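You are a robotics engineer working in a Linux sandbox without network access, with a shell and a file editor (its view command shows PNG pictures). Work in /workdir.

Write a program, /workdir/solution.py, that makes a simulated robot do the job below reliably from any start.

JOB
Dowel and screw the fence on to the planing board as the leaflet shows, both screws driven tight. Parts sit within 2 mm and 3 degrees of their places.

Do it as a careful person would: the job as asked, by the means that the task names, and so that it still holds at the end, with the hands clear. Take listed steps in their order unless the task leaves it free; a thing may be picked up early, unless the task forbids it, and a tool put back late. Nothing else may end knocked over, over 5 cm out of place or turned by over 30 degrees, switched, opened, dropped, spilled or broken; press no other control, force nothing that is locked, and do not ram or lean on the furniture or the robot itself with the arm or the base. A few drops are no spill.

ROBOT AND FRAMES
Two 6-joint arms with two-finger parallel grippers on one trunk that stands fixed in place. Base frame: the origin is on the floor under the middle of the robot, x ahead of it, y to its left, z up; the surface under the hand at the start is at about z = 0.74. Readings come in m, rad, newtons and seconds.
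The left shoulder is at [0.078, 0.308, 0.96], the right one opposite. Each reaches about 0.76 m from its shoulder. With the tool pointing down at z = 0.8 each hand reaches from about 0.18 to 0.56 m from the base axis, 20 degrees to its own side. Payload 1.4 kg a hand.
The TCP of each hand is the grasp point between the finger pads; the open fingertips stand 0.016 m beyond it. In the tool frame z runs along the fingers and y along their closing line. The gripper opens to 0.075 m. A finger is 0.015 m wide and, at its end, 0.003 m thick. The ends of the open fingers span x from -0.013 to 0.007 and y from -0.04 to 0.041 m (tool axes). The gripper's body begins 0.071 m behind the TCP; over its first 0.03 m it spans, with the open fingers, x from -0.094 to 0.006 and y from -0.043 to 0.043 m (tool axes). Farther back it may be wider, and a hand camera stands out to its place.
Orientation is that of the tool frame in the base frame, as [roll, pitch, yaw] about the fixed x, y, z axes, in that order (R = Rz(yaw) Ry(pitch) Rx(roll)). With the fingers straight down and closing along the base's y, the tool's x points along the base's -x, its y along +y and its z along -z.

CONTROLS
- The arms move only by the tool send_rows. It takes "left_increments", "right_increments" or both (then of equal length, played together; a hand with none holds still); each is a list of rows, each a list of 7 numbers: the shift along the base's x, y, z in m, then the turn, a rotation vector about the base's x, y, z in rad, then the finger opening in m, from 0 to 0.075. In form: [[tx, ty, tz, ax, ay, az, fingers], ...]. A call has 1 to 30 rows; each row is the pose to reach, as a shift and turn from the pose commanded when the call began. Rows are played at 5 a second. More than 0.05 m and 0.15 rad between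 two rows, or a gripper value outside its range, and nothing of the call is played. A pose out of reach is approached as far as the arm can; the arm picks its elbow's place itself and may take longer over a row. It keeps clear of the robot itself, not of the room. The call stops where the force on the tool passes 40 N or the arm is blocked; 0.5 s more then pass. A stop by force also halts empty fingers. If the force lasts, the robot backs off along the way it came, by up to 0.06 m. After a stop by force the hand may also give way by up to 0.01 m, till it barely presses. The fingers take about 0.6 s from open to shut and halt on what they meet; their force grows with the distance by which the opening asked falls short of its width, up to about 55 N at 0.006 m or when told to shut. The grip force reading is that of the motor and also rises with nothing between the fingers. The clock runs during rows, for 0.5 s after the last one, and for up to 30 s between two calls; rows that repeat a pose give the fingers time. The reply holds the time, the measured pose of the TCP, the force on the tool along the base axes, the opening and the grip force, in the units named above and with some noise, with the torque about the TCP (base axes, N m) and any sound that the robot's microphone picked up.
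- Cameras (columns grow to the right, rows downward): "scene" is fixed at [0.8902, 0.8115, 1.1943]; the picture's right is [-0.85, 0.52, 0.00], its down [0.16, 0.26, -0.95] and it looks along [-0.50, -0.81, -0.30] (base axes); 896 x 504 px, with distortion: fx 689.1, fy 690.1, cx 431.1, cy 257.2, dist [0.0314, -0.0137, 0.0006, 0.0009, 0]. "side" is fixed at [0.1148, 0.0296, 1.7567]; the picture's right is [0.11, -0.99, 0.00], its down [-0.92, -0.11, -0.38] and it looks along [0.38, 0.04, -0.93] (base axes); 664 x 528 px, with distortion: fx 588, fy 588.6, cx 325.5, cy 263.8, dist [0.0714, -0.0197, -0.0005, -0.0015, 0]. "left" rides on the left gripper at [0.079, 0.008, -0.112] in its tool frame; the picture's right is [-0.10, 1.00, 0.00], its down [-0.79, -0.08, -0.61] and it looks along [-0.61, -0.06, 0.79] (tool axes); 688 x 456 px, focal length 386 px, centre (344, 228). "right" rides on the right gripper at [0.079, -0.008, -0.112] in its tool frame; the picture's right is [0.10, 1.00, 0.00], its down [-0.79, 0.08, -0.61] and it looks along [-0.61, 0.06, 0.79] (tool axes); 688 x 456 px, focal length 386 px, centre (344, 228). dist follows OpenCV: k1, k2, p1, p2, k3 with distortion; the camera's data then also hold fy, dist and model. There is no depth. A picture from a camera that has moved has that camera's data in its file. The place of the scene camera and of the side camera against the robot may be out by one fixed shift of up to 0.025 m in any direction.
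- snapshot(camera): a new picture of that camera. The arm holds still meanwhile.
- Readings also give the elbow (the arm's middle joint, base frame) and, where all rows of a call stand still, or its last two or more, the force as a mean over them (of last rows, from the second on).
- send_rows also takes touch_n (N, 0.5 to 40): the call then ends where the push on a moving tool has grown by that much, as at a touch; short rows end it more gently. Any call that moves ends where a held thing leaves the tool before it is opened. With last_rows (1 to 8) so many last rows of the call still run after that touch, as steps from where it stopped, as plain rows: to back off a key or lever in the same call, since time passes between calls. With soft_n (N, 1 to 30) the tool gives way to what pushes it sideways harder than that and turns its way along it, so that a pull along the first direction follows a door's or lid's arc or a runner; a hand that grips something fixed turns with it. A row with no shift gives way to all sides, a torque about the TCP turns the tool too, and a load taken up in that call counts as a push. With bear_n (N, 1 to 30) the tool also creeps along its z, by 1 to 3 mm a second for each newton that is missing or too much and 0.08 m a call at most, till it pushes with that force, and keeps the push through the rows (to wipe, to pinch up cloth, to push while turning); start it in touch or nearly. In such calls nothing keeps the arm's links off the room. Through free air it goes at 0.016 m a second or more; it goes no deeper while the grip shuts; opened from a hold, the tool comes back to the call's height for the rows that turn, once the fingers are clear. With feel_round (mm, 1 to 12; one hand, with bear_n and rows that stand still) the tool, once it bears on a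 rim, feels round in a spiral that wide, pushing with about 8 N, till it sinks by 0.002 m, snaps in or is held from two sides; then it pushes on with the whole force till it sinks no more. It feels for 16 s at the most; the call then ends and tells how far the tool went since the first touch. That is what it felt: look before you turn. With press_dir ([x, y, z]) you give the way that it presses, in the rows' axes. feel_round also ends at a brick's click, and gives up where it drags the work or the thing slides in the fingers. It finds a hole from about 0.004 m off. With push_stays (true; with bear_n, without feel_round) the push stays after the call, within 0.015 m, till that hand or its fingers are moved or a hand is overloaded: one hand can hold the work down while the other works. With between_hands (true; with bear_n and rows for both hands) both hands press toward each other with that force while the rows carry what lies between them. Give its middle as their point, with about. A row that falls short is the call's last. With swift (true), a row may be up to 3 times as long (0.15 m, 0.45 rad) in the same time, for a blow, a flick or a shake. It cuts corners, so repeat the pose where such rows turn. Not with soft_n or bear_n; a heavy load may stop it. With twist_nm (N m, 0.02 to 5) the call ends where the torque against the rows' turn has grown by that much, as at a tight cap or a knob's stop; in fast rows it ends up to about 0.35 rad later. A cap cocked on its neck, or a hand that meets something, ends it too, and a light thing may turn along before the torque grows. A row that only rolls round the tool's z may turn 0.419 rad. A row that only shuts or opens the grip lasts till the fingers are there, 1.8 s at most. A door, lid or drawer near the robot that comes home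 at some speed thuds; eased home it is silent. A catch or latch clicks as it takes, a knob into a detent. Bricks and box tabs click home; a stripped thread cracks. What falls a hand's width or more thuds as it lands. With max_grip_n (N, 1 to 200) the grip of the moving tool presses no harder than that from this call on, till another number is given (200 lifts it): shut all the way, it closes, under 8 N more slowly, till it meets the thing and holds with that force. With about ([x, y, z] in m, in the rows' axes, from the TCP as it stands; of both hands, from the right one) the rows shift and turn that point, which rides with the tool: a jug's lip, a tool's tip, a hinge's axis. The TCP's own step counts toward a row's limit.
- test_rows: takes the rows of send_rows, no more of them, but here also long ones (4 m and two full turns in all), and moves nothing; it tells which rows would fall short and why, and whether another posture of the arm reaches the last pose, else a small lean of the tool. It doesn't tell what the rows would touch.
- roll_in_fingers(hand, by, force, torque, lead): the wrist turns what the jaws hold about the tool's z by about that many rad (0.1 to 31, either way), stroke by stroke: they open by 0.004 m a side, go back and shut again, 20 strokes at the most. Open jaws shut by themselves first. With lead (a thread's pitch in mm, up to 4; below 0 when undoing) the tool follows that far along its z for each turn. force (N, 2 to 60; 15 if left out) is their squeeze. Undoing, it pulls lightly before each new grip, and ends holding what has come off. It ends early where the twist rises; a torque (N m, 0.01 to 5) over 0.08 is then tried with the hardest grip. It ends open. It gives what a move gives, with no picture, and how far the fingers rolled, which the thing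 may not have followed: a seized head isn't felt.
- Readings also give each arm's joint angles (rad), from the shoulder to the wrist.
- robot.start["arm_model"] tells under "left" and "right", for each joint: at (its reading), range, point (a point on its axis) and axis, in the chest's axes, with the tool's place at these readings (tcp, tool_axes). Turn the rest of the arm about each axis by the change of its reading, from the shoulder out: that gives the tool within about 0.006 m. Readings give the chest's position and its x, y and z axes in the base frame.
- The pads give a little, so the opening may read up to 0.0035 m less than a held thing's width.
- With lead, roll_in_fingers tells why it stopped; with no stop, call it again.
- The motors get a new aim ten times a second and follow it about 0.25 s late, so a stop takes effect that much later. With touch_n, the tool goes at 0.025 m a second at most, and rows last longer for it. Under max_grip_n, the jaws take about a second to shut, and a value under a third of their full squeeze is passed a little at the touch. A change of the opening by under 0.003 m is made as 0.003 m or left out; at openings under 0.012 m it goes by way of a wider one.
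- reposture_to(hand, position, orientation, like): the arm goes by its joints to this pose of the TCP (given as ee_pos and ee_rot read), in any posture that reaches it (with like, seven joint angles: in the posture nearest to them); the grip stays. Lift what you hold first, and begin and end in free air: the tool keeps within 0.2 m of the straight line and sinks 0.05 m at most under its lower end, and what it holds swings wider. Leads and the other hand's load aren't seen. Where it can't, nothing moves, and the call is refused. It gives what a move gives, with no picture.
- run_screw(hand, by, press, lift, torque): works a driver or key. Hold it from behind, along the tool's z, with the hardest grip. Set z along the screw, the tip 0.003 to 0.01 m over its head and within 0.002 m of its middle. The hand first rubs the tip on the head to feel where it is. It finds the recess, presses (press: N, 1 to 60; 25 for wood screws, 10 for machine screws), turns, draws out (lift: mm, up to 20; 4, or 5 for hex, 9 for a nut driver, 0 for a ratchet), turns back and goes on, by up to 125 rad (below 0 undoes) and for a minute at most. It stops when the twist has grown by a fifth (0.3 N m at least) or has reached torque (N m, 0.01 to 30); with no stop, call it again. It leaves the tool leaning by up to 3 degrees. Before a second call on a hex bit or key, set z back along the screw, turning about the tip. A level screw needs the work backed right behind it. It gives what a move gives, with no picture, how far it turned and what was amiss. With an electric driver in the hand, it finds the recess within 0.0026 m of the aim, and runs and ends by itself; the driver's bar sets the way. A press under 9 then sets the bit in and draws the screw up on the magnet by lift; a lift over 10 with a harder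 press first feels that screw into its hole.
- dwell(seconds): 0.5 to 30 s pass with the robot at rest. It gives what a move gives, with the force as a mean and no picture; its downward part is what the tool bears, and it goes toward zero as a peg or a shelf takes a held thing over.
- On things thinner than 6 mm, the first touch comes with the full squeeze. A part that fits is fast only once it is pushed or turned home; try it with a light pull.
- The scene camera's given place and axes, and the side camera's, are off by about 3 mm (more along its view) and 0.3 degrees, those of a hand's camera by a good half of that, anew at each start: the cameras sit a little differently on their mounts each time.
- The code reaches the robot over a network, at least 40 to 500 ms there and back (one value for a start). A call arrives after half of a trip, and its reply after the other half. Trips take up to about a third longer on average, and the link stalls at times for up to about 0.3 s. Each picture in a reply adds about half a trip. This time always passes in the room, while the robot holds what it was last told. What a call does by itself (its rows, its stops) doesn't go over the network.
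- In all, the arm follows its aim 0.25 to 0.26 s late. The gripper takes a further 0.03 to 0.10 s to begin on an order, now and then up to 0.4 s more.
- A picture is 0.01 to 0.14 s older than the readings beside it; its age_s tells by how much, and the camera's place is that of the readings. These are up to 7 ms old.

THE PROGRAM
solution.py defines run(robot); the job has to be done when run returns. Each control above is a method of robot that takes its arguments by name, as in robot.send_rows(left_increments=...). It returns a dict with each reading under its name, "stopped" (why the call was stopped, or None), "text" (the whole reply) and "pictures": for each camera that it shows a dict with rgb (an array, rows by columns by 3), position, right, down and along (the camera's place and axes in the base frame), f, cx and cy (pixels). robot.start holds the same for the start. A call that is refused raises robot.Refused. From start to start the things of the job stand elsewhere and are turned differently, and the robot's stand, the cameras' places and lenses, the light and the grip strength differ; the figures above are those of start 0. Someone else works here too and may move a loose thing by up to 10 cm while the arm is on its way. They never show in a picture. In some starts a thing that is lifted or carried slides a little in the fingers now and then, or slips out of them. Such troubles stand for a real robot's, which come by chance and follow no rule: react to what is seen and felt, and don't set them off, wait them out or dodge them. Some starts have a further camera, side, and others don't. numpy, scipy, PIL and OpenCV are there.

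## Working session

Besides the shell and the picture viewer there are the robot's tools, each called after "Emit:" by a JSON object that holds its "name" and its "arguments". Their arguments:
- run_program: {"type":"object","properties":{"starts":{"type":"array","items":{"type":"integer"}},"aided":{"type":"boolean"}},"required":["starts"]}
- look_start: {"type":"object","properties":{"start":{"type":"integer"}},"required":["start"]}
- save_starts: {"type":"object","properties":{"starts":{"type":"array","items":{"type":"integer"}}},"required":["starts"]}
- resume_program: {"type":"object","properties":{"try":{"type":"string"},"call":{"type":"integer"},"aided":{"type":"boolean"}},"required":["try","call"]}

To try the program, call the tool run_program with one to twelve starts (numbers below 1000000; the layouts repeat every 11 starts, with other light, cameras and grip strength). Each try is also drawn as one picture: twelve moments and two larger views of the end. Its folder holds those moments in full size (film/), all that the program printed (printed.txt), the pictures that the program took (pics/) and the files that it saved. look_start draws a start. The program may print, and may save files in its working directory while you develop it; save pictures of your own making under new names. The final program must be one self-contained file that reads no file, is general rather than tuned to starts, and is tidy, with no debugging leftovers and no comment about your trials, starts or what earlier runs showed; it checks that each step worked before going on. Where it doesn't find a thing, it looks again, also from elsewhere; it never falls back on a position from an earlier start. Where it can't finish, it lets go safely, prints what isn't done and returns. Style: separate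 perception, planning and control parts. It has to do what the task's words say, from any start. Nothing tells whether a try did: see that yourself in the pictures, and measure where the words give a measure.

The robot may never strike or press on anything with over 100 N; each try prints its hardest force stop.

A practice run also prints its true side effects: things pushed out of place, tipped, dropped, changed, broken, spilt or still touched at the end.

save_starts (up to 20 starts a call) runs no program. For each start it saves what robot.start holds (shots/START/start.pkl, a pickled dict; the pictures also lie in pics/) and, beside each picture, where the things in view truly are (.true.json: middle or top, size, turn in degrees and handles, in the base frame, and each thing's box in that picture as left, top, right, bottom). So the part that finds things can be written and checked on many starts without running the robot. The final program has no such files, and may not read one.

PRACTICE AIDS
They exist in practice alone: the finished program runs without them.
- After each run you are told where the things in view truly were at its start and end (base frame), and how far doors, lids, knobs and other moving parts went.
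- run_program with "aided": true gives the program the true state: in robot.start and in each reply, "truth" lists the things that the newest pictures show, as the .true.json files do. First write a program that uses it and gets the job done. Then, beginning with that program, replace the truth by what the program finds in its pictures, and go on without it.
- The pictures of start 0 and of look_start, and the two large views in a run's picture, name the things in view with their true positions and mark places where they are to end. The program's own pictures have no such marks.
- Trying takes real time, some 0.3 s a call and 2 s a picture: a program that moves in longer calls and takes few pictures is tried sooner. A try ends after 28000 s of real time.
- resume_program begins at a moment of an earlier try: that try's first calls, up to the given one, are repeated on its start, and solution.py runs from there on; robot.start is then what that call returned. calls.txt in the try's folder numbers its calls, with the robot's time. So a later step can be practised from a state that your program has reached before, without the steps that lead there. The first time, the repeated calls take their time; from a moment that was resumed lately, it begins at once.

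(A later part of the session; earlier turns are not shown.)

```bash
cd /workdir; cat src/50_job.py
```

```text
# =============================================================================
# The job
# =============================================================================

def pecks(pitch):
    """Offsets at which to try a hole: the middle twice, then two rings."""
    rings = [(radius * pitch, angle) for radius, count in ((1, 6), (2, 10)) for angle in np.arange(count) * 2 * np.pi / count]
    return [np.zeros(3)] * 2 + [radius * np.array([np.cos(angle), np.sin(angle), 0]) for radius, angle in rings]


class Pressing:
    """Keeps track of a part that is shoved home: how high it stood when last felt, and how hard to shove next."""

    HARDEST = 54

    def __init__(self, height, force=38):
        self.height, self.force, self.shoves = height, force, 0

    def home(self, height):
        """Takes in a newly felt height. The part is home when it is down, or nearly so and the hardest shove didn't move it."""
        stalled = self.shoves > 0 and height > self.height - 0.001
        done = self.shoves > 0 and height < (0.002 if stalled and self.force == self.HARDEST else 0.0008)
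        self.height, self.shoves = height, self.shoves + 1
        self.force = min(self.HARDEST, self.force + 8 * stalled)
        return done


class Dowelling:
    """Leaflet step 2. A dowel is laid on the bed, where the right hand has room to take it by one end."""

    def __init__(self, crew):
        self.crew, self.scene, self.hand = crew, crew.scene, crew.right
        self.searches = 0

    def fit(self, hole):
        if hole not in self.scene.filled:
            self._take_upright(self._staged())
            self._insert(hole)
        self._press_home(hole)

    def recover(self, attempt):
        self.crew.free(dowel_places(self.scene[BED]))
        self.crew.survey([FENCE, STAND], attempt)

    def _staged(self):
        """A dowel that lies on the bed. The bed is searched first if the bench has too few."""
        scene = self.scene
        loose = [dowel for dowel in scene.dowels if not scene.over_bed(dowel[:3, 3])]
        dowel = self._see_on_bed() if len(loose) + len(scene.filled) < len(DOWEL_HOLES) else None
        if dowel is None or not any(upright_grips(self.crew.spaces(dowel)[0], dowel)):
            self._fetch()
            dowel = self._see_on_bed()
        if dowel is None:
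            raise Trouble("the dowel is not on the bed")
        return dowel

    def _see_on_bed(self):
        self.searches += 1
        for tilt, turn in ((-20, 0), (0, (0, 40, -40)[self.searches % 3])):
            view, bed = self.crew.sight(self.hand, BED, 0.22, tilt * DEG, turn * DEG)
            dowel = self.scene.sight_dowel_on_bed(view, bed)
            if dowel is not None:
                return dowel
        return None

    def _choose(self):
        """The nearest dowel that can be carried to the bed, the grip for that, and the place."""
        for dowel in sorted(self.scene.dowels, key=lambda dowel: dowel[0, 3]):
            spaces = self.crew.spaces(dowel)
            grip, place = staging(dowel_grips(spaces, dowel), dowel, dowel_places(self.scene[BED]),
                                  lambda place: any(upright_grips(spaces[0], place)))
            if grip:
                return dowel, grip, place
        raise Trouble("no dowel is to be had")

    def _fetch(self):
        crew, scene = self.crew, self.scene
        for _ in range(3):
            dowel, grip, place = self._choose()
            note("dowel", mm(dowel[:3, 3]), grip.hand.side, "cost", round(grip.cost, 2))
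            view = crew.hover(grip, dowel)
            seen = scene.sight_dowel(view, dowel)
            note("seen", mm(seen[:3, 3] - dowel[:3, 3]), dg(wrap(yaw_of(seen) - yaw_of(dowel))))
            if grip.follow(dowel, seen):
                crew.take(grip, seen, DOWEL_SKIN, view.camera[:3, 3])
                scene.forget_dowel(seen)
                crew.put(grip.hand, place, grip.opening)
                scene.dowels.append(place)
                return
        raise Trouble("the dowel is not where it seems to be")

    def _take_upright(self, dowel):
        grip = next(upright_grips(self.crew.spaces(dowel)[0], dowel), None)
        if grip is None:
            raise Trouble("the dowel lies badly")
        self.crew.move(self.hand, raised(grip.tool, HOVER), grip.opening, dowel)
        forward = dowel[:3, 0] @ grip.tool[:3, 2] > 0
        self.crew.take(grip, dowel if forward else dowel @ pose(rot_z(np.pi)), DOWEL_SKIN)
        self.scene.forget_dowel(dowel)

    def _measure(self, goal):
        """The held dowel's pose in the tool frame, seen against the bench."""
        crew, hand = self.crew, self.hand
        space, tip = crew.spaces()[0], apply(goal @ hand.held, (DOWEL_LENGTH / 2, 0, 0))
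        tools = (shifted(goal, spot + UP * 0.045 - tip) for spot in self.scene.bare_spots(tip))
        for tool in itertools.islice((tool for tool in tools if space.room(tool) > 0.005 and space.clearance(tool, 0.01) > 0.01), 0, 9, 8):
            crew.move(hand, tool)
            held = held_dowel(hand.look(), hand.held)
            if held is not None:
                return held
        raise Trouble("the dowel sits askew in the fingers")

    def _insert(self, hole):
        crew, scene, hand = self.crew, self.scene, self.hand
        goal = upright_over(crew.spaces()[0], hand.held, apply(scene[BED], DOWEL_HOLES[hole]))
        held = self._measure(goal)
        tip = apply(held, (DOWEL_LENGTH / 2, 0, 0))
        crew.move(hand, raised(goal, 0.025))
        goal = self._aim(goal, held, hole)
        beside = shifted(goal, scene[BED][:3, 1] * 0.011)
        hand.touch(beside, tip, 0.008, 0.003, 3)
        surface = hand.press(beside, tip, [7])
        note("surface", mm(surface))
        hand.lift(0.01)
        for attempt, offset in enumerate(pecks(0.002)):
            if attempt == 1:
                goal = self._aim(goal, held, hole)
            target = shifted(goal, offset + UP * surface)
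            hand.settle(raised(target, 0.003), 0.0008, [tip])
            hand.settle(raised(target, -0.003), 0.001, [tip], tries=2)
            note("off", mm(apply(hand.tool, tip) - apply(target, tip)))
            depth = 0.0
            for force, least in ((3, -np.inf), (7, -np.inf), (11, 0.0012)):
                if least < depth < 0.0055:
                    depth = -hand.press(target, tip, [force])
                    note("peck", attempt, force, mm(depth))
                    if depth > 0.0022:
                        scene.filled[hole] = DOWEL_LENGTH
            if hole in scene.filled:
                hand.ease()
                crew.release(hand, 0.026)
                return
            hand.lift(0.01)
        raise Trouble("the dowel doesn't go into its hole")

    def _aim(self, goal, held, hole):
        """The tool's pose with the dowel's end on the hole, from a view close above it."""
        self.hand.settle(raised(goal, 0.014), 0.002)
        bed = self.scene.sight_bed(self.hand.look())
        rotation = turn_between(goal[:3, :3] @ held[:3, 0], -bed[:3, 2]) @ goal[:3, :3]
        return pose(rotation, apply(bed, DOWEL_HOLES[hole]) - rotation @ apply(held, (DOWEL_LENGTH / 2, 0, 0)))

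    def _press_home(self, hole):
        """Shoves the dowel down with the fingertips, harder if need be, until it stands no higher than it should."""
        crew, scene, hand = self.crew, self.scene, self.hand
        top = DOWEL_HOLES[hole] + UP * DOWEL_PROUD
        goal = fingertips_on(crew.spaces()[0], apply(scene[BED], top), DOWEL_LENGTH - DOWEL_PROUD + 0.005)
        datum = crew.datum(hand, goal)
        pressing, misses = Pressing(0.012), 0
        for _ in range(20):
            hand.settle(raised(goal, 0.024), 0.003)
            goal = shifted(goal, (apply(scene.sight_bed(hand.look()), top) - apply(goal, FINGER_END)) * (1, 1, 0))
            target = raised(goal, datum)
            height = hand.feel(target, FINGER_END, pressing.height, 0.0007)
            off = hand.miss(raised(target, height), [FINGER_END])
            note("home", mm(height), "off", mm(apply(hand.tool, FINGER_END) - apply(target, FINGER_END))[:2], pressing.force)
            misses = misses + 1 if height < -0.005 else 0
            if not misses and off < (0.0014 if pressing.height > 0.009 else 0.002):
                if pressing.home(height):
                    scene.filled[hole] = DOWEL_PROUD
                    hand.lift(HOVER)
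                    return
                hand.shove(raised(target, max(0, height - 0.004)), FINGER_END, 26 if height > 0.009 else pressing.force)
            hand.lift(max(0.012, 0.016 - height))
            if misses == 3:
                del scene.filled[hole]
                raise Trouble("the dowel is not in its hole")
        raise Trouble("the dowel doesn't go home")


class Fencing:
    """Leaflet step 3. If the right hand can't take the fence by its middle where it lies, it is laid on the bed first."""

    def __init__(self, crew):
        self.crew, self.scene, self.hand = crew, crew.scene, crew.right
        self.seated = False

    def fit(self):
        if not self.seated:
            if self._seating_grip(self.scene.need(FENCE)) is None:
                self._fetch()
            self._take(self._seating_grip(self.scene[FENCE]))
            self._seat()
        self._press_home()
        self.scene.place(FENCE, self.scene[BED] @ FENCE_SEAT)

    def recover(self, attempt):
        scene = self.scene
        self.crew.free(fence_places(scene[BED]))
        self.crew.survey([FENCE, STAND], attempt)
        self.seated = self.seated and norm((scene[FENCE] - scene[BED] @ FENCE_SEAT)[:2, 3]) < 0.008

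    def _seating_grip(self, fence):
        return next(seating_grips(self.crew.spaces(FENCE)[0], fence, self.scene[BED] @ FENCE_SEAT), None)

    def _take(self, grip):
        crew, scene = self.crew, self.scene
        if grip is None:
            raise Trouble("the fence can't be taken")
        before = scene[FENCE]
        fit = FENCE.spot(crew.hover(grip, FENCE), before)
        if fit:
            scene.place(FENCE, fit.world)
            note("fence", grip.hand.side, round(grip.cost, 2), fit.matched, fit.expected, mm(scene[FENCE][:3, 3] - before[:3, 3]))
        if not (fit and grip.follow(before, scene[FENCE])):
            raise Trouble("the fence is no longer where it was")
        crew.take(grip, scene[FENCE], box_skin(FENCE_SIZE))
        scene.frames[FENCE.name] = None

    def _staging(self, fence):
        """The best grip to carry the fence from there to the bed, the place for it, and the cost of that."""
        spaces = self.crew.spaces(FENCE)
        grip, place = staging(fence_grips(spaces, fence), fence, fence_places(self.scene[BED]), self._seating_grip)
        return grip, place, grip.rated() if grip else 20 + awkwardness(spaces, fence)

    def _prospect(self, fence):
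        """The cost of getting the fence to the bed from there, and the nudge that helps most toward that, if any does."""
        spaces, options = self.crew.spaces(FENCE), [(self._staging(fence)[2], None)]
        if options[0][0] > 4.5:
            nudges = [*fence_nudges(spaces, fence), *fence_drags(spaces, fence)]
            options += [(self._staging(nudge.outcome)[2] + 1.2, nudge) for nudge in nudges]
        note("fence cost", np.round([o[0] for o in options], 1))
        return min(options, key=lambda option: option[0])

    def _next_nudge(self, fence):
        _, nudge = self._prospect(fence)
        if nudge is None and self._staging(fence)[0] is None:
            slides = fence_slides(self.crew.spaces(FENCE), fence)
            return min(slides, key=lambda slide: self._prospect(slide.outcome)[0], default=None)
        return nudge

    def _fetch(self):
        """Lays the fence on the bed. If it lies awkwardly, it is first nudged round, dragged nearer or slid along."""
        crew, scene = self.crew, self.scene
        for _ in range(7):
            before = scene[FENCE]
            nudge = self._next_nudge(before)
            if nudge is None:
                break
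            crew.sight(nudge.hand, FENCE)
            if gap(before, scene[FENCE])[0] < 0.015:
                correction = scene[FENCE] @ inverse(before)
                crew.nudge(nudge._replace(path=[correction @ tool for tool in nudge.path]), FENCE)
                scene.place(FENCE, correction @ nudge.outcome)
                crew.sight(nudge.hand, FENCE)
                note("nudged", mm(scene[FENCE][:2, 3] - (correction @ nudge.outcome)[:2, 3]), dg(yaw_of(before)), dg(yaw_of(nudge.outcome)), dg(yaw_of(scene[FENCE])))
        grip, place, _ = self._staging(scene[FENCE])
        self._take(grip)
        crew.put(grip.hand, place, grip.opening)
        scene.place(FENCE, place)
        crew.sight(self.hand, FENCE)

    def _seat(self):
        crew, scene, hand = self.crew, self.scene, self.hand
        space = crew.spaces()[0]
        seat = max((FENCE_SEAT @ pose(rot_z(turn)) for turn in (0, np.pi)), key=lambda seat: space.room(scene[BED] @ seat @ inverse(hand.held)))
        goal = raised(scene[BED] @ seat, DOWEL_PROUD) @ inverse(hand.held)
        crew.move(hand, raised(goal, 0.025))
        goal = self._aim(goal, seat)
        middle, holes = hand.held[:3, 3], apply(hand.held, apply(inverse(FENCE_SEAT), DOWEL_HOLES))
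        beside = shifted(goal, scene[BED][:3, 1] * 0.009)
        hand.touch(beside, middle, 0.008, 0.003, 3)
        surface = hand.press(beside, middle, [7])
        note("surface", mm(surface), mm((apply(hand.tool, holes) - apply(beside, holes))))
        hand.lift(0.01)
        for attempt, offset in enumerate(pecks(0.002)):
            if attempt == 1:
                goal = self._aim(goal, seat)
            target = shifted(goal, offset + UP * surface)
            hand.settle(raised(target, 0.004), 0.0008, holes)
            hand.settle(raised(target, -0.003), 0.001, holes, tries=2)
            note("off", *mm(apply(hand.tool, holes) - apply(target, holes)))
            heights = []
            for force in (3, 7, 13, 20):
                hand.press(target, middle, [force])
                heights.append((apply(hand.tool, holes) - apply(target, holes))[:, 2])
            note("peck", attempt, *mm(np.transpose(heights)))
            if np.max(heights, 1).min() < -0.002:
                hand.ease()
                place = hand.tool @ hand.held
                crew.release(hand, 0.058)
                scene.place(FENCE, place)
                self.seated = True
                return
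            hand.lift(0.01)
        raise Trouble("the fence doesn't go on to the dowels")

    def _aim(self, goal, seat):
        """The tool's pose with the fence's holes on the dowels, from one view of both the fence and the bed."""
        hand = self.hand
        hand.settle(raised(goal, 0.014), 0.002)
        view = hand.look()
        fit = FENCE.held(view, hand.held)
        if fit is None:
            raise Trouble("the fence sits askew in the fingers")
        note("held fence", fit.matched, fit.expected, mm(fit.in_tool[:3, 3] - hand.held[:3, 3]), dg(difference(fit.in_tool, hand.held)[3:]))
< truncated lines 309-326 >
...height)
            if not home[end]:
                hand.shove(raised(goals[end], max(0, height - 0.003)), FINGER_END, ends[end].force)
            hand.lift(HOVER if all(home) else 0.012)
            if all(home):
                return
        raise Trouble("the fence doesn't go home")


class Screwing:
    """Leaflet step 4. The right hand holds the electric driver, whose magnet carries the screws; the left camera guides it."""

    PUSHING_TURN = 70 * DEG

    def __init__(self, crew):
        self.crew, self.scene, self.hand = crew, crew.scene, crew.right
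        self.holster = None
        self.slots = list(range(len(STAND_HEADS)))
        self.loaded = False
        self.entered = set()

    def fit(self, hole):
        if not self.scene.driver_home and not self.loaded and norm(self.bit) > DRIVER_GRIP + 0.022:
            self.put_away()
        if self.scene.driver_home:
            self._take_driver()
        if not self.loaded and hole not in self.entered:
            self._pick()
        if not (self.loaded and self._insert(hole)):
            self._meet(hole)
        self._start(hole)
        self._drive(hole)

    def recover(self, attempt):
        crew, scene, hand = self.crew, self.scene, self.hand
        if scene.driver_home:
            self._let_go()
        elif hand.held is not None:
            hand.lift(0.045)
        crew.survey([STAND] * bool(self.slots) + [BLOCK] * scene.driver_home, attempt, None if scene.driver_home else [crew.left])
        scene.place(FENCE, scene[BED] @ FENCE_SEAT)

    @property
    def bit(self):
        if self.hand.held is None:
            raise Trouble("the driver has left the fingers")
        return self.hand.held[:3, 3]

    @property
    def driver(self):
        return self.hand.tool @ self.hand.held

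    def _hold(self, held):
        skin = np.r_[DRIVER_SKIN, [-UP * SCREW_BELOW * self.loaded]]
        self.hand.held, self.hand.cargo = held, apply(held, skin)

    def _in_fingers(self):
        fit = held_driver(self.hand.look(), self.hand.held)
        if fit is None:
            raise Trouble("the driver doesn't sit in the fingers")
        return fit.in_tool

    def _slid(self):
        """Looks whether the driver has slid in the fingers. A shift along it shows far better than a turn."""
        held = self._in_fingers()
        bit, grip = apply(inverse(self.hand.held) @ held, np.outer((0, DRIVER_GRIP), UP))
        slid = abs(grip[2] - DRIVER_GRIP) > 0.002 or norm(bit) > 0.005
        if slid:
            note("in hand", mm(bit), mm(grip))
            self._hold(held)
        return slid

    def _hover(self, point, within):
        """Brings the bit of the upright driver to a point, and gives the tool's pose for that."""
        for _ in range(4):
            goal = upright(self.hand.tool, self.hand.held, point)
            self.hand.settle(goal, within, [self.bit])
            if not self._slid():
                return goal
        raise Trouble("the driver keeps sliding in the fingers")

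    def _carry(self, point, turn):
        """Carries the bit to a point, high enough on the way for the driver to slide a little."""
        crew, hand = self.crew, self.hand
        self._slid()
        crew.move(hand, raised(bit_over(crew.spaces()[0], hand.held, point, turn), 0.025))
        self._slid()
        self._hover(point, 0.002)

    def _lead(self, point, heights):
        """Leads the bit along the vertical through a point, as far as nothing stops it. Tells whether it came all the way."""
        goal = upright(self.hand.tool, self.hand.held, point)
        for height in heights:
            self.hand.settle(raised(goal, height), 0.0012, [self.bit], tries=2)
            if self.hand.height(goal, self.bit) > height + 0.0045:
                return False
        return True

    def _come_down(self, point):
        """Sets the bit down on a point. As it meets something it drifts outward, so it starts a little inward."""
        above = self._hover(point - 0.001 * self.driver[:3, 0] + UP * 0.005, 0.0008)
        report(self, "above", raised(above, -0.005))
        self.hand.line(raised(above, -0.007), step=0.004)
        report(self, "down", raised(above, -0.005))

    def _bear(self, force, hold=0, heading=None):
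        """Bears on the bit where it stands, with the driver upright. Tells whether it kept its footing."""
        hand, before = self.hand, self.driver[:3, 3]
        turn = 0.0 if heading is None else heading - yaw_of(self.driver)
        goal = upright(pose(rot_z(turn)) @ hand.tool, hand.held, before)
        hand.press(goal, self.bit, [force], hold)
        report(self, force, goal)
        kept = norm(self.driver[:2, 3] - before[:2]) < 0.006
        if not kept:
            hand.push, hand.trim = [], np.zeros(6)
        return kept

    def _bear_on_screw(self, force, hold=0, heading=None):
        if not self._bear(force, hold, heading):
            raise Trouble("the bit slipped off the screw")

    def _aim(self, box, spot, refine=lambda view, point: point):
        """Where the bit has to be, by the right arm's reckoning, to stand over a spot of a box; and whether it has a screw."""
        frame, driver = self.scene[box], self.driver
        target = apply(frame, spot)

        def measure(view):
            fit, offset = box.spot(view, frame), find_shaft(view, driver)
            seen = refine(view, apply(fit.world, spot)) if fit and offset is not None else None
            if seen is None:
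                return None
            self.scene.place(box, fit.world)
            way = across(view, driver[:3, 3])
            return np.r_[way[:2], way @ (seen - target) - offset], self.loaded and screw_on_bit(view, driver, offset)

        points = np.r_[corners(frame, box.size), apply(driver, np.outer(np.linspace(-0.02, 0.06, 12), UP))]
        rows, screws = zip(*self.crew.measure_twice(points, target, measure))
        rows = np.r_[rows, 0.06 * np.eye(2, 3)]
        shift = np.linalg.lstsq(rows[:, :2], rows[:, 2], rcond=None)[0]
        note("aim", mm(shift))
        return target + np.r_[shift, 0], any(screws)

    def _take_driver(self):
        crew, scene, hand = self.crew, self.scene, self.hand
        crew.sight(hand, BLOCK, 0.3, 15 * DEG)
        driver = scene[BLOCK] @ pose(place=BLOCK_BIT)
        grip = driver_grip(crew.spaces(BLOCK)[0], driver)
        crew.move(hand, shifted(grip.tool, -0.07 * driver[:3, 0]), grip.opening)
        view = hand.look()
        fit = held_driver(view, inverse(view.tool) @ driver)
        if fit is None:
            raise Trouble("the driver is not in its block")
        grip.tool = shifted(grip.tool, apply(fit.world, UP * DRIVER_GRIP) - grip.tool[:3, 3])
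        hand.settle(grip.tool, 0.001)
        held = centred(inverse(hand.tool) @ fit.world)
        if not grip.holding[0] < hand.grip(0) < grip.holding[1]:
            raise Trouble("the grip missed the driver")
        self._hold(held)
        self._hold(self._in_fingers())
        self.holster = self.driver
        hand.weight = [(-UP * DRIVER_WEIGHT, np.zeros(3))]
        scene.driver_home = False
        self._lead(self.holster[:3, 3], (0.02, 0.045, 0.07, 0.095))

    def _pick(self):
        """Presses the bit into a head until it starts to turn, so that it finds the cross, and draws the screw out."""
        crew, hand = self.crew, self.hand
        if not self.slots:
            raise DeadEnd("no screw is left")
        spot = STAND_HEADS[self.slots[0]]
        self._carry(apply(self.scene.need(STAND), spot) + UP * 0.018, 0)
        for _ in range(6):
            head, _ = self._aim(STAND, spot, lambda view, point: find_head(view, point, 0.003))
            self._come_down(head)
            all(self._bear(force) for force in (2, 4, 6, 7))
            hand.ease()
            self._lead(self.driver[:3, 3], (0.006, 0.016, 0.03, 0.048))
            self._slid()
            view = crew.left.look()
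            report(self, "up", hand.tool)
            if find_head(view, apply(self.scene[STAND], spot)) is None:
                offset = find_shaft(view, self.driver)
                if offset is None or screw_on_bit(view, self.driver, offset):
                    self.slots.pop(0)
                    self.loaded = True
                    self._hold(hand.held)
                    return
            self._hover(head + UP * 0.018, 0.002)
        raise Trouble("the bit doesn't take up the screw")

    def _insert(self, hole):
        """Feels the screw into its hole; it hangs loosely and must not be tipped. Tells whether it was still on the bit."""
        hand, over = self.hand, UP * (SCREW_BELOW + 0.013)
        self._carry(apply(self.scene[FENCE], SCREW_HOLES[hole]) + over, 0)
        for tries in (3, 8, 8):
            mouth, self.loaded = self._aim(FENCE, SCREW_HOLES[hole])
            if not self.loaded:
                return False
            for offset in pecks(0.0014)[:tries]:
                entry = mouth + offset + UP * SCREW_BELOW
                goal = raised(self._hover(entry + UP * 0.004, 0.0008), -0.004)
                report(self, "above", goal)
                if hand.sink(goal, self.bit, 0.007):
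                    self.entered.add(hole)
                    self._lead(entry, (-0.012, -0.018, -0.023))
                    report(self, "in", goal)
                    return True
                hand.lift(0.012)
            self._hover(mouth + over, 0.002)
        raise Trouble("the screw doesn't go into its hole")

    def _start(self, hole):
        """Starts the thread, then swings the hand round the screw to where the wrist can push harder."""
        crew, hand = self.crew, self.hand
        for force in (2, 5, 8, 11, 13):
            self._bear_on_screw(force, 4 * (force > 5))
        self.loaded = False
        self._hold(hand.held)
        self._bear_on_screw(5)
        crew.park(crew.left)
        goal = bit_over(crew.spaces()[0], hand.held, self.driver[:3, 3], self.PUSHING_TURN, 0.035)
        for left in range(7, 0, -1):
            heading = yaw_of(self.driver)
            self._bear_on_screw(5, 0, heading + wrap(yaw_of(goal @ hand.held) - heading) / left)

    def _meet(self, hole):
        """Sets the bit on a screw that was left standing in its hole."""
        self._carry(apply(self.scene[FENCE], SCREW_HOLES[hole]) + UP * 0.04, 0)
        mouth, _ = self._aim(FENCE, SCREW_HOLES[hole])
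        if hole not in self.entered:
            raise DeadEnd("a screw has come off the bit")
        self.hand.feel(raised(self._hover(mouth + UP * 0.02, 0.001), -0.02), self.bit, 0.012, 0.0008)

    def _drive(self, hole):
        """The driver runs while it is pushed, the stronger the harder. Its clutch clicks when the screw is tight."""
        link, hand = self.crew.link, self.hand
        clicks, heights, heading = link.clicks, [], yaw_of(self.driver)
        for force in [7, 11, 15, 18, 21] + [24] * 8:
            self._bear_on_screw(force, 4, heading)
            heights.append(self.driver[2, 3])
            if link.clicks > clicks or (len(heights) > 6 and heights[-3] - heights[-1] < 0.001):
                break
        for force in [31, 33] + [35] * 10:
            if link.clicks > clicks or not hand.shove(upright(hand.tool, hand.held, self.driver[:3, 3] - UP * 0.001), self.bit, force):
                break
            self._bear_on_screw(24, 0, heading)
        if not hand.adrift:
            all(self._bear(force) for force in (10, 2))
        self._slid()
        proud = self.driver[2, 3] + RECESS - apply(self.scene[FENCE], SCREW_HOLES[hole])[2]
        note("driven", link.clicks - clicks, mm(proud), mm(np.diff(heights)))
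        hand.lift(0.04)
        if link.clicks == clicks or proud > 0.006:
            raise Trouble("the screw is not tight")

    def put_away(self):
        crew, scene, hand = self.crew, self.scene, self.hand
        if scene.driver_home:
            return
        foot = self.holster[:3, 3]
        mouth = foot + UP * (BLOCK_SIZE[2] - BLOCK_BIT[2]) - 0.001 * self.holster[:3, 0]
        self._carry(mouth + UP * 0.012, yaw_of(self.holster) - crew.spaces()[0].bearing(foot))
        for offset in pecks(0.003):
            self._come_down(mouth + offset)
            for force in (1, 2, 3, 3):
                if self.driver[2, 3] < mouth[2] - 0.007 or not self._bear(force):
                    break
            hand.ease()
            if self.driver[2, 3] < mouth[2] - 0.005:
                break
            hand.lift(0.01)
        else:
            raise Trouble("the driver doesn't go into its block")
        if not self._lead(np.r_[self.driver[:2, 3], foot[2]], (0.04, 0.022, 0.006, -0.001)):
            raise Trouble("the driver sticks in its block")
        report(self, "in", hand.tool)
        self._let_go()

    def _let_go(self):
        """Opens the fingers and takes them back from round the driver in its block."""
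        hand, tool = self.hand, self.hand.tool
        hand.unload()
        self.scene.driver_home = True
        if self.crew.space(hand).clearance(tool, 0.075) < 0.005 and tool[2, 3] > TABLE + 0.1:
            hand.line(tool)
            hand.play([hand.command] * 2, min(0.075, hand.opening + 0.006))
            hand.grip(0.075)
            hand.line(shifted(hand.tool, -0.07 * unit(tool[:3, 2] * (1, 1, 0))))


def persist(step, recover, attempts=5):
    """Does a step, and after each mishap recovers and tries again. Tells whether it worked out."""
    for attempt in range(attempts):
        try:
            if attempt:
                recover(attempt - 1)
            step()
            return True
        except Trouble as trouble:
            print(f"Trouble: {trouble}.")
            note("TROUBLE", trouble, where())
            if isinstance(trouble, DeadEnd):
                break
    return False


def run(robot):
    crew = Crew(robot)
    dowelling, fencing, screwing = Dowelling(crew), Fencing(crew), Screwing(crew)
    stages = [[("finding the parts", crew.find_parts, lambda attempt: crew.survey([BLOCK], attempt))],
              [(f"dowel {hole + 1}", functools.partial(dowelling.fit, hole), dowelling.recover) for hole in (0, 1)],
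              [("the fence", fencing.fit, fencing.recover)],
              [(f"screw {hole + 1}", functools.partial(screwing.fit, hole), screwing.recover) for hole in (0, 1)]]
    undone = []
    for stage in stages:
        blocked = bool(undone)
        for name, step, recover in stage:
            if blocked or not persist(step, recover):
                undone.append(name)
            mark(name, locals())
    if not persist(screwing.put_away, screwing.recover, 3):
        undone.append("putting the driver away")
    if not persist(crew.withdraw, lambda attempt: None, 3):
        undone.append("clearing the hands")
    print(f"Not done: {', '.join(undone)}." if undone else "The fence is dowelled and screwed on.")
```

```bash
cd /workdir; cat src/22_things.py
```

```text
# =============================================================================
# Perception: the things of the job
# =============================================================================

# Each box has its frame's origin under its middle; a dowel's is in its middle, with x along it.
BED_SIZE = np.array([0.19, 0.26, 0.024])
BED_STEP, BED_REBATE = -0.045, 0.016
BED_TOP = TABLE + BED_SIZE[2]
FENCE_SIZE = np.array([0.14, 0.04, 0.022])
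FENCE_SEAT = pose(place=(0.025, -0.085, BED_SIZE[2]))
SCREW_HOLES = np.array([(-0.020, 0, FENCE_SIZE[2]), (0.020, 0, FENCE_SIZE[2])])
DOWEL_HOLES = apply(FENCE_SEAT, [(-0.053, 0, 0), (0.053, 0, 0)])
DOWEL_RADIUS, DOWEL_LENGTH, DOWEL_PROUD = 0.004, 0.030, 0.014
DOWEL_SIZE = np.array([DOWEL_LENGTH, 2 * DOWEL_RADIUS, 2 * DOWEL_RADIUS])
DOWEL_SKIN = np.array([(x * DOWEL_LENGTH, DOWEL_RADIUS * np.cos(a), DOWEL_RADIUS * np.sin(a))
                       for x in (-0.49, 0.49) for a in np.arange(12) * np.pi / 6])
STAND_SIZE = np.array([0.12, 0.03, 0.032])
STAND_HEADS = np.array([(0.015, 0, 0.041), (0.045, 0, 0.041)])
HEAD_RADIUS, THREAD_RADIUS, SCREW_BELOW = 0.004, 0.0015, 0.032
BLOCK_SIZE = np.array([0.19, 0.07, 0.07])
BLOCK_BIT = np.array([-0.0425, 0.0, 0.006])
# The driver's frame has its origin in the bit's tip and z up its shaft.
SHAFT_RADIUS, BIT_RADIUS, DRIVER_GRIP, DRIVER_WEIGHT = 0.003, 0.0023, 0.150, 3.2
DRIVER_SKIN = np.array([(radius * np.cos(a), radius * np.sin(a), z) for a in np.arange(4) * np.pi / 2
                        for z, radius in ((0, 0), (0.04, 0.003), (0.09, 0.02), (0.13, 0.025), (0.17, 0.025), (0.22, 0.025))])
RECESS = 0.003
PANEL = Shape()
PANEL.face((-0.0213, -0.013, 0.126), (-0.0213, 0.013, 0.190), (-1, 0, 0), 0.0012)
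PANEL.sharp = False


def bed_shape():
    shape = Shape()
    x, y, z = BED_SIZE * (0.5, 0.5, 1)
    shape.face((BED_STEP, -y, z), (x, y, z), UP)
    shape.face((-x, -y, BED_REBATE), (BED_STEP, y, BED_REBATE), UP, skip=[(1, 0, 0)])
    for sign in (-1, 1):
        shape.edge((sign * x, -y, 0), (sign * x, y, 0), (sign, 0, 0), -UP, 0.01)
        shape.edge((-x, sign * y, 0), (x, sign * y, 0), (0, sign, 0), -UP, 0.01)
    for centre in DOWEL_HOLES:
        shape.hole(centre, DOWEL_RADIUS)
    for centre in apply(FENCE_SEAT, SCREW_HOLES * (1, 1, 0)):
        shape.hole(centre, 0.00135, 6)
    return shape


def corners(frame, size):
    return apply(frame, np.array(list(itertools.product((-0.5, 0.5), (-0.5, 0.5), (0, 1)))) * size)


def box_skin(size):
    """Points over a box's foot and top."""
    return np.mgrid[-0.5:0.5:7j, -0.5:0.5:2j, 0:1:2j].reshape(3, -1).T * size


def outside_box(frame, size, points):
    """How far the nearest of the points is outside a box; below zero if it is inside."""
    return np.max(np.abs(apply(inverse(frame), points) - UP * size[2] / 2) - size / 2, 1).min()


def flattened(frame, height=TABLE):
    return flat_pose(*frame[:2, 3], yaw_of(frame), height)


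def share_of(view, mask, points, least=0.3):
    """How much of the points that the view shows lies on the mask; None if it shows too few."""
    pixels = view.project(points)
    shown = view.shows(pixels)
    return float(sample(mask.astype(np.float32), pixels[shown]).mean()) if shown.mean() > least else None


class Box:
    """A box-like thing, and how to find it in views."""

    def __init__(self, name, size, shape, colour, least):
        self.name, self.size, self.shape, self.colour, self.least = name, size, shape, colour, least

    def top(self, frame):
        grid = np.mgrid[-0.4:0.4:9j, -0.3:0.3:3j, 1:1:1j].reshape(3, -1).T
        return apply(frame, grid * self.size)

    def votes(self, view):
        """The pixels that speak for it (1) and against it (-1)."""
        return 1.0 * view.timber - view.bench

    def plausible(self, view, frame):
        return (share_of(view, getattr(view, self.colour), self.top(frame), 0.1) or 0) > 0.45

    def recognised(self, view, frame):
        """Whether a view tells it from other things."""
        return self.plausible(view, frame)

    def spot(self, view, frame, shift=0.003, turn=2 * DEG, doubt=1.0, covered=None):
        """Its fit near a pose, or None."""
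        fit = locate(view, self.shape, frame, lying(view, frame, shift, turn, doubt), self.votes(view), covered)
        absent = (share_of(view, view.bare, self.top(fit.world), 0.1) or 0) > 0.3
        return fit if fit.share > self.least and fit.matched > 35 and not absent else None

    def guesses(self, views):
        found = search_box(views, lambda view: 1.0 * view.wood - view.bare, self.size, 3)
        return [frame @ pose(rot_z(turn)) for frame in found for turn in (0, np.pi)]

    def search(self, views, doubt=2.0):
        """Its best fit anywhere, or None."""
        fits = []
        for frame in self.guesses(views):
            shown = [view for view in views if self.recognised(view, frame)]
            for view in sorted(shown, key=lambda view: -self._sight(view, frame))[:2]:
                fit = self.spot(view, frame, 0.006, 4 * DEG, doubt)
                if fit and self.recognised(view, fit.world):
                    fits.append(fit)
        return max(fits, key=lambda fit: fit.score, default=None)

    def _sight(self, view, frame):
        ray = frame[:3, 3] - view.camera[:3, 3]
        return view.shows(view.project(apply(frame, self.shape.points))).mean() ** 2 * -ray[2] / norm(ray) ** 1.5


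class Fence(Box):
    """It lies on the bench or on the bed; after a fall it may also be propped up on an edge."""

    def guesses(self, views):
        return [frame for height in (TABLE, BED_TOP) for frame in search_box(views, self.votes, self.size, 2, height)]

    def spot(self, view, frame, shift=0.003, turn=2 * DEG, doubt=1.0, covered=None):
        level = super().spot(view, frame, shift, turn, doubt, covered)
        if level and level.share > 0.85:
            return level
        fits = [level] if level else []
        lever = adjoint(inverse(view.tool) @ frame @ pose(place=UP * self.size[2] / 2))
        loose = lever @ spread(shift + 0.003, (10 * DEG, 6 * DEG, turn + 2 * DEG)) @ lever.T
        for tip in [np.eye(3)] + [rot(sign * angle * DEG) for rot, angle in ((rot_y, 15), (rot_x, 30)) for sign in (-1, 1)]:
            fit = locate(view, self.shape, frame @ turn_about(UP * self.size[2] / 2, tip), loose, self.votes(view))
            if fit.share > 0.72 and fit.matched > 45 and self.plausible(view, fit.world) and self._at_rest(fit.world):
                fit.score *= 0.85
                fits.append(fit)
        return max(fits, key=lambda fit: fit.score, default=None)

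    def _at_rest(self, frame):
        return frame[2, 2] > 0.6 and TABLE - 0.006 < corners(frame, self.size)[:, 2].min() < BED_TOP + 0.02

    def held(self, view, expected):
        """Its fit between the fingers, or None."""
        slide = spread((0.004, 0.001, 0.004), (1 * DEG, 4 * DEG, 1 * DEG))
        fit = locate(view, self.shape, view.tool @ expected, slide, self.votes(view))
        return fit if fit.share > self.least and fit.matched > 25 else None

    def votes(self, view):
        return 1.0 * view.walnut - (view.bare | (view.wood & (view.light > 0.3)))


class Stand(Box):
    """The screws' stand. Other parts have its size, so it is known by the heads that it still holds."""

    def recognised(self, view, frame):
        return self.plausible(view, frame) and any(find_head(view, head) is not None for head in apply(frame, STAND_HEADS))

    def guesses(self, views):
        found = search_box(views, lambda view: 1.0 * (view.timber | view.steel) - view.bare, self.size, 40)
        return [frame @ pose(rot_z(turn)) for frame in found for turn in (0, np.pi)]


class Block(Box):
    """The tool block, known by the green body of the electric driver, which stands in its nearer hole."""

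    def guesses(self, views):
        evidence = sum(Plan.warp(view, 2.0 * view.green - ~view.hidden, TABLE + height)
                       for view in views for height in (0.13, 0.16, 0.19, 0.215))
        evidence = ndimage.uniform_filter(evidence, 15)
        if evidence.max() < 1.5:
            return []
        place = Plan.places(np.unravel_index(np.argmax(evidence), evidence.shape))
        frames = [flat_pose(*place, yaw) @ pose(place=-BLOCK_BIT * (1, 1, 0)) for yaw in np.arange(-72, 73, 6) * DEG]
        tops = sum(Plan.warp(view, view.wood * 1.0 - 2 * view.bench, TABLE + self.size[2]) for view in views)
        best = max(frames, key=lambda frame: tops[Plan.footprint(frame, self.size)].sum())
        return [best @ pose(place=(along, 0, 0)) for along in (0, -0.03, 0.03, -0.06, -0.09)]


BED = Box("bed", BED_SIZE, bed_shape(), "wood", 0.8)
FENCE = Fence("fence", FENCE_SIZE, Shape.box(FENCE_SIZE, [(x, 0.004) for x in SCREW_HOLES[:, 0]]), "walnut", 0.55)
STAND = Stand("stand", STAND_SIZE, Shape.box(STAND_SIZE, [(-0.045, 0.004), (-0.015, 0.004)]), "timber", 0.55)
BLOCK = Block("block", BLOCK_SIZE, Shape.box(BLOCK_SIZE, pitch=0.006), "timber", 0.5)


def find_fingertips(views):
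    """The pixel of the shut fingers' apex; they are what stays dark from view to view."""
    left, top = np.round(views[0].project_held(FINGERTIP)).astype(int) - (25, 18)
    patch = np.max([view.rgb[top:top + 50, left:left + 50, 0] for view in views], 0)
    dark, light = np.percentile(patch[40:], 10), np.median(patch[:6])
    cover = np.clip((light - patch) / (light - dark + 1e-6), 0, 1)
    solid = cover > 0.6
    rows = np.flatnonzero(solid.sum(1) >= 3)
    if light < 1.6 * dark or not len(rows) or not 6 < rows[0] < 32 or solid[rows[0] + 3].sum() > 18:
        return None
    return np.array([left + np.nonzero(solid[rows[0] + 1:rows[0] + 5])[1].mean(), top + rows[0] - 0.5])


def find_head(view, near, within=0.007):
    """The middle of a screw's head near a point and at its height, or None."""
    cell = 0.0005
    span = int((within + 2 * HEAD_RADIUS) / cell)
    grid = np.stack(np.mgrid[-span:span + 1, -span:span + 1], -1) * cell
    pixels = view.project(near + np.pad(grid, ((0, 0), (0, 0), (0, 1))))
    if view.shows(pixels[span - 10:span + 11, span - 10:span + 11]).mean() < 0.9:
        return None
    radius = np.linalg.norm(grid, axis=-1)
    disc, ring = radius < HEAD_RADIUS, (radius > 1.3 * HEAD_RADIUS) & (radius < 1.9 * HEAD_RADIUS)
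    grey = sample(grow(view.steel, 1) * np.clip((view.blue - 0.02) / 0.18, 0, 1), pixels)
    score = cv2.filter2D(grey, -1, disc / disc.sum() - ring / ring.sum())
    score[radius > within] = 0
    if score.max() < 0.4:
        return None
    best = score > 0.9 * score.max()
    return near + np.r_[grid[best].mean(0), 0]


def fit_dowel(view, frame, shift, turn, on_bench):
    """The fit of a dowel that lies near a pose."""
    shape = Shape.rod(apply(inverse(frame), view.camera[:3, 3]), DOWEL_RADIUS, DOWEL_LENGTH)
    masks = (~view.bench, ~view.timber) if on_bench else (~view.gripper, None)
    return fit_shape(view, shape, inverse(view.tool) @ frame, lying(view, frame, shift, turn, 0.05), *masks, reaches=(4, 3, 2, 2))


def dowels_on_bench(view):
    """Fits of the small wooden things on the bench that have a dowel's size."""
    height = TABLE + DOWEL_RADIUS
    count, labels, stats, _ = cv2.connectedComponentsWithStats(view.timber.astype(np.uint8))
    fits = []
    for label in range(1, count):
        if not 40 < stats[label, cv2.CC_STAT_AREA] < 6000:
            continue
        blob = labels == label
        around = grow(blob, 5) & ~grow(blob, 2)
        pixels = np.argwhere(blob)[:, ::-1].astype(float)
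        if view.bench[around].mean() < 0.6 or not view.shows(pixels).all():
            continue
        points = view.on_level(pixels, height)
        if np.ptp(points, axis=0).max() > 0.07:
            continue
        middle = points.mean(0)
        for axis in np.linalg.svd(points - middle, full_matrices=False)[2][:2]:
            fit = fit_dowel(view, flat_pose(*middle[:2], np.arctan2(axis[1], axis[0]), height), 0.003, 15 * DEG, True)
            outline = view.outline(view.project(apply(fit.world, DOWEL_SKIN)))
            fit.overlap = (outline & blob).sum() / (outline | blob).sum()
            if fit.overlap > 0.62 and fit.share > 0.5:
                fits.append(fit)
                break
    return fits


def dowel_shading(grid, toward):
    """How a dowel and its contact shadow darken the points of a grid on the level of its axis, seen from that way."""
    x, y = np.moveaxis(grid, -1, 0) / DOWEL_RADIUS
    level = toward[1] ** 2 + toward[2] ** 2
    half_chord = np.sqrt(np.maximum(level - (y * toward[2]) ** 2, 0))
    enters, leaves = ((sign * half_chord - y * toward[1]) / level for sign in (-1, 1))
    rear, front = ((np.copysign(3.6, toward[0]) * sign - x) / (toward[0] or 1e-9) for sign in (-1, 1))
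    from_contact = np.hypot(np.maximum(np.abs(x - toward[0] / toward[2]) - 2.75, 0), y - toward[1] / toward[2])
    body = np.where(leaves < front, 0.38 * leaves * toward[2] - 0.57, -0.44)
    return np.where(np.minimum(leaves, front) > np.maximum(enters, rear), body, -0.97 / (1 + from_contact ** 2))


def match_dowel(view, light, frame):
    """The pose near a given one at which a dowel's shading matches the log brightness best, and how well it does."""
    def detail(image):
        image = image.astype(np.float32)
        return cv2.GaussianBlur(image, (0, 0), 1) - cv2.GaussianBlur(image, (0, 0), 7)

    cell, margin, matches = 0.0005, 20, []
    grid = np.stack(np.mgrid[-70:71, -46:47], -1) * cell
    for turn in np.arange(-20, 21, 2) * DEG:
        turned = frame @ pose(rot_z(turn))
        seen = sample(light, view.project(apply(turned, np.pad(grid, ((0, 0), (0, 0), (0, 1))))))
        shading = detail(dowel_shading(grid, unit(apply(inverse(turned), view.camera[:3, 3]))))
        scores = cv2.matchTemplate(detail(seen), shading[margin:-margin, margin:-margin], cv2.TM_CCOEFF_NORMED)
        shift = cell * (np.array(np.unravel_index(np.argmax(scores), scores.shape)) - margin)
        matches.append((scores.max(), turned @ pose(place=(*shift, 0))))
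    return max(matches, key=lambda match: match[0])


def dowel_on_bed(view, bed, filled):
    """The pose of a dowel that lies on the bed, or None. Wood on wood shows only by its shading."""
    cell = 0.001
    half = (BED_SIZE[:2] / 2 / cell).astype(int)
    grid = np.stack(np.mgrid[-half[0]:half[0] + 1, -half[1]:half[1] + 1], -1) * cell
    level = np.where(grid[..., :1] < BED_STEP, BED_REBATE, BED_SIZE[2]) + DOWEL_RADIUS
    pixels = view.project(apply(bed, np.concatenate([grid, level], -1)))
    usable = view.shows(pixels) & (sample(view.timber.astype(np.float32), pixels) > 0.5)
    for hole in filled:
        usable &= np.linalg.norm(grid - DOWEL_HOLES[hole, :2], axis=-1) > 0.014
    rims = view.project(apply(bed, BED.shape.points[BED.shape.rim]))
    holes = grow(np.any([view.outline(rim) for rim in np.split(rims, (12, 24, 30))], 0), 2)
    light = np.log(cv2.inpaint(view.rgb[..., 1].astype(np.uint8), holes.astype(np.uint8), 3, cv2.INPAINT_TELEA) + np.float32(6))
    wood = ~grow(~(view.timber | holes), 2)
    around = cv2.GaussianBlur(light * wood, (0, 0), 14) / (cv2.GaussianBlur(wood.astype(np.float32), (0, 0), 14) + 1e-6)
    light = np.where(wood, light, around)
    flat = sample(light, pixels)
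    flat[~usable] = np.median(flat[usable]) if usable.any() else 0
    odd = np.clip(ndimage.median_filter(flat, (1, 81)) - flat, 0, 0.3) * usable  # The grain and the step run along y.
    near = np.stack(np.mgrid[-26:27, -26:27], -1) * cell
    yaws, scores = np.arange(0, 180, 10) * DEG, []
    for yaw in yaws:
        along, across = np.abs(near @ rot_z(yaw)[:2, :2]).transpose(2, 0, 1)
        inner = (along < 0.015) & (across < 0.004)
        ends, sides = (along > 0.018) & (along < 0.026) & (across < 0.004), (along < 0.015) & (np.abs(across - 0.012) < 0.003)
        scores.append(cv2.filter2D(odd, -1, inner / inner.sum() - 0.7 * ends / ends.sum() - 0.7 * sides / sides.sum()))
    best, turn = np.max(scores, 0), np.argmax(scores, 0)
    inside = np.all(np.abs(grid) < BED_SIZE[:2] / 2 - DOWEL_RADIUS, -1)
    peaks = np.argwhere((best == ndimage.maximum_filter(best, 15)) & (best > 0.07) & inside)
    matches = [match_dowel(view, light, bed @ flat_pose(*grid[peak], yaws[turn[peak]], level[peak][0]))
               for peak in sorted(map(tuple, peaks), key=lambda peak: -best[peak])[:3]]
    score, frame = max(matches, key=lambda match: match[0], default=(0, None))
    note("match", round(score, 2), [round(float(m[0]), 2) for m in matches], round(best.max(), 2))
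    return frame if score > 0.64 else None


def held_dowel(view, expected):
    """A dowel's pose in the tool frame, seen end on between the fingers and over the bench; None if it sits askew."""
    cell, span, face = 0.0001, 130, 0.00285
    across = np.array([0.0, 1.0, 0.0])
    axes = np.array([np.cross(expected[:3, 0], across), across])
    grid = np.stack(np.mgrid[-span:span + 1, -60:61], -1) * cell
    pixels = view.project_held(apply(expected, (-DOWEL_LENGTH / 2, 0, 0)) + grid @ axes)
    radius = np.linalg.norm(np.mgrid[-40:41, -40:41] * cell, axis=0)
    inner, outer = np.abs(radius - face + 0.0004) < 0.0004, np.abs(radius - face - 0.0004) < 0.0004
    score = cv2.filter2D(np.sqrt(sample(view.rgb[..., 0].copy(), pixels) / 255), -1, inner / inner.sum() - outer / outer.sum())
    score[:, :40] = score[:, -40:] = 0
    row, column = np.unravel_index(np.argmax(score), score.shape)
    labels, _ = ndimage.label(sample(view.red, pixels[:, column - 15:column + 16]).mean(1) > 0.17)
    extent = np.sum(labels == labels[row]) * cell
    note("held", mm(extent), mm(grid[row, column]), round(float(score.max()), 3))
    if not labels[row] or not 0.0055 < extent < 0.0098:
        return None
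    return shifted(expected, grid[row, column] @ axes)


def held_driver(view, expected):
    """The driver's pose in the tool frame, from the black panel on its green body; None if that doesn't show."""
    dark = (view.red > -0.15) & (view.light < -0.1)
    slide = spread((0.008, 0.0015, 0.008), (0.7 * DEG, 4 * DEG, 0.7 * DEG))
    fits = (fit_shape(view, PANEL, expected @ pose(place=-UP * sunk), slide, dark, view.green, (24, 12, 5, 3, 2))
            for sunk in (0, 0.01, -0.01, 0.02))
    foot = np.linspace((-0.0213, -0.01, 0.126), (-0.0213, 0.01, 0.126), 9)
    for fit in fits:
        sides = [share_of(view, mask, apply(fit.world, foot + UP * step)) or 0 for mask, step in ((dark, 0.0015), (view.green, -0.0015))]
        if fit.matched > 45 and min(sides) > 0.7:
            return fit
    return None


def across(view, point):
    """The level direction across the line of sight to a point."""
    return unit(np.cross(UP, point - view.camera[:3, 3]))


def rod_evidence(view, driver, low, high, radius, offsets):
    """For each offset across the line of sight, the evidence of a rod between two heights on the driver's axis."""
    axis = apply(driver, np.outer(np.arange(low, high, 0.001), UP))
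    pixels = view.project(axis[:, None] + offsets[:, None] * across(view, driver[:3, 3]))
    shown, cell = view.shows(pixels), offsets[1] - offsets[0]
    colour = ndimage.uniform_filter1d(np.log(sample(view.rgb, pixels) + 12), 5, axis=0)
    step = np.linalg.norm(ndimage.gaussian_filter1d(colour, 0.0003 / cell, axis=1, order=1), axis=-1) / cell
    edges = shown * step / (step + 90)
    sides, beyond = ([ndimage.shift(edges, (0, sign * round(reach / cell)), order=0) for sign in (-1, 1)]
                     for reach in (radius, radius + 0.0022))
    return (np.sqrt(sides[0] * sides[1]) - 0.2 * (beyond[0] + beyond[1])).sum(0) / np.maximum(shown.sum(0), len(axis) / 2)


def find_shaft(view, driver):
    """How far across the line of sight the bit is from where it is expected, or None. Bare steel shows by its edges."""
    offsets = np.linspace(-0.02, 0.02, 201)
    upper, middle, bit = (rod_evidence(view, driver, *part, offsets) for part in
                          ((0.045, 0.083, SHAFT_RADIUS), (0.019, 0.045, SHAFT_RADIUS), (0.006, 0.017, BIT_RADIUS)))
    whole = (0.4 * upper + 0.4 * middle + 0.2 * bit) * (np.abs(offsets) < 0.014)
    note("shaft", round(whole.max(), 2))
    if whole.max() < 0.3:
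        return None
    lower = (0.15 * upper + 0.55 * middle + 0.3 * bit) * (np.abs(offsets - offsets[np.argmax(whole)]) < 0.003)
    return np.average(offsets, weights=np.maximum(lower - 0.8 * lower.max(), 0))


def screw_on_bit(view, driver, offset):
    """Whether a screw hangs on the bit, which shows at that offset."""
    evidence = rod_evidence(view, driver, -0.030, -0.008, THREAD_RADIUS, offset + np.linspace(-0.01, 0.01, 101))[35:66].max()
    note("screw on bit", round(evidence, 2))
    return evidence > 0.48
```

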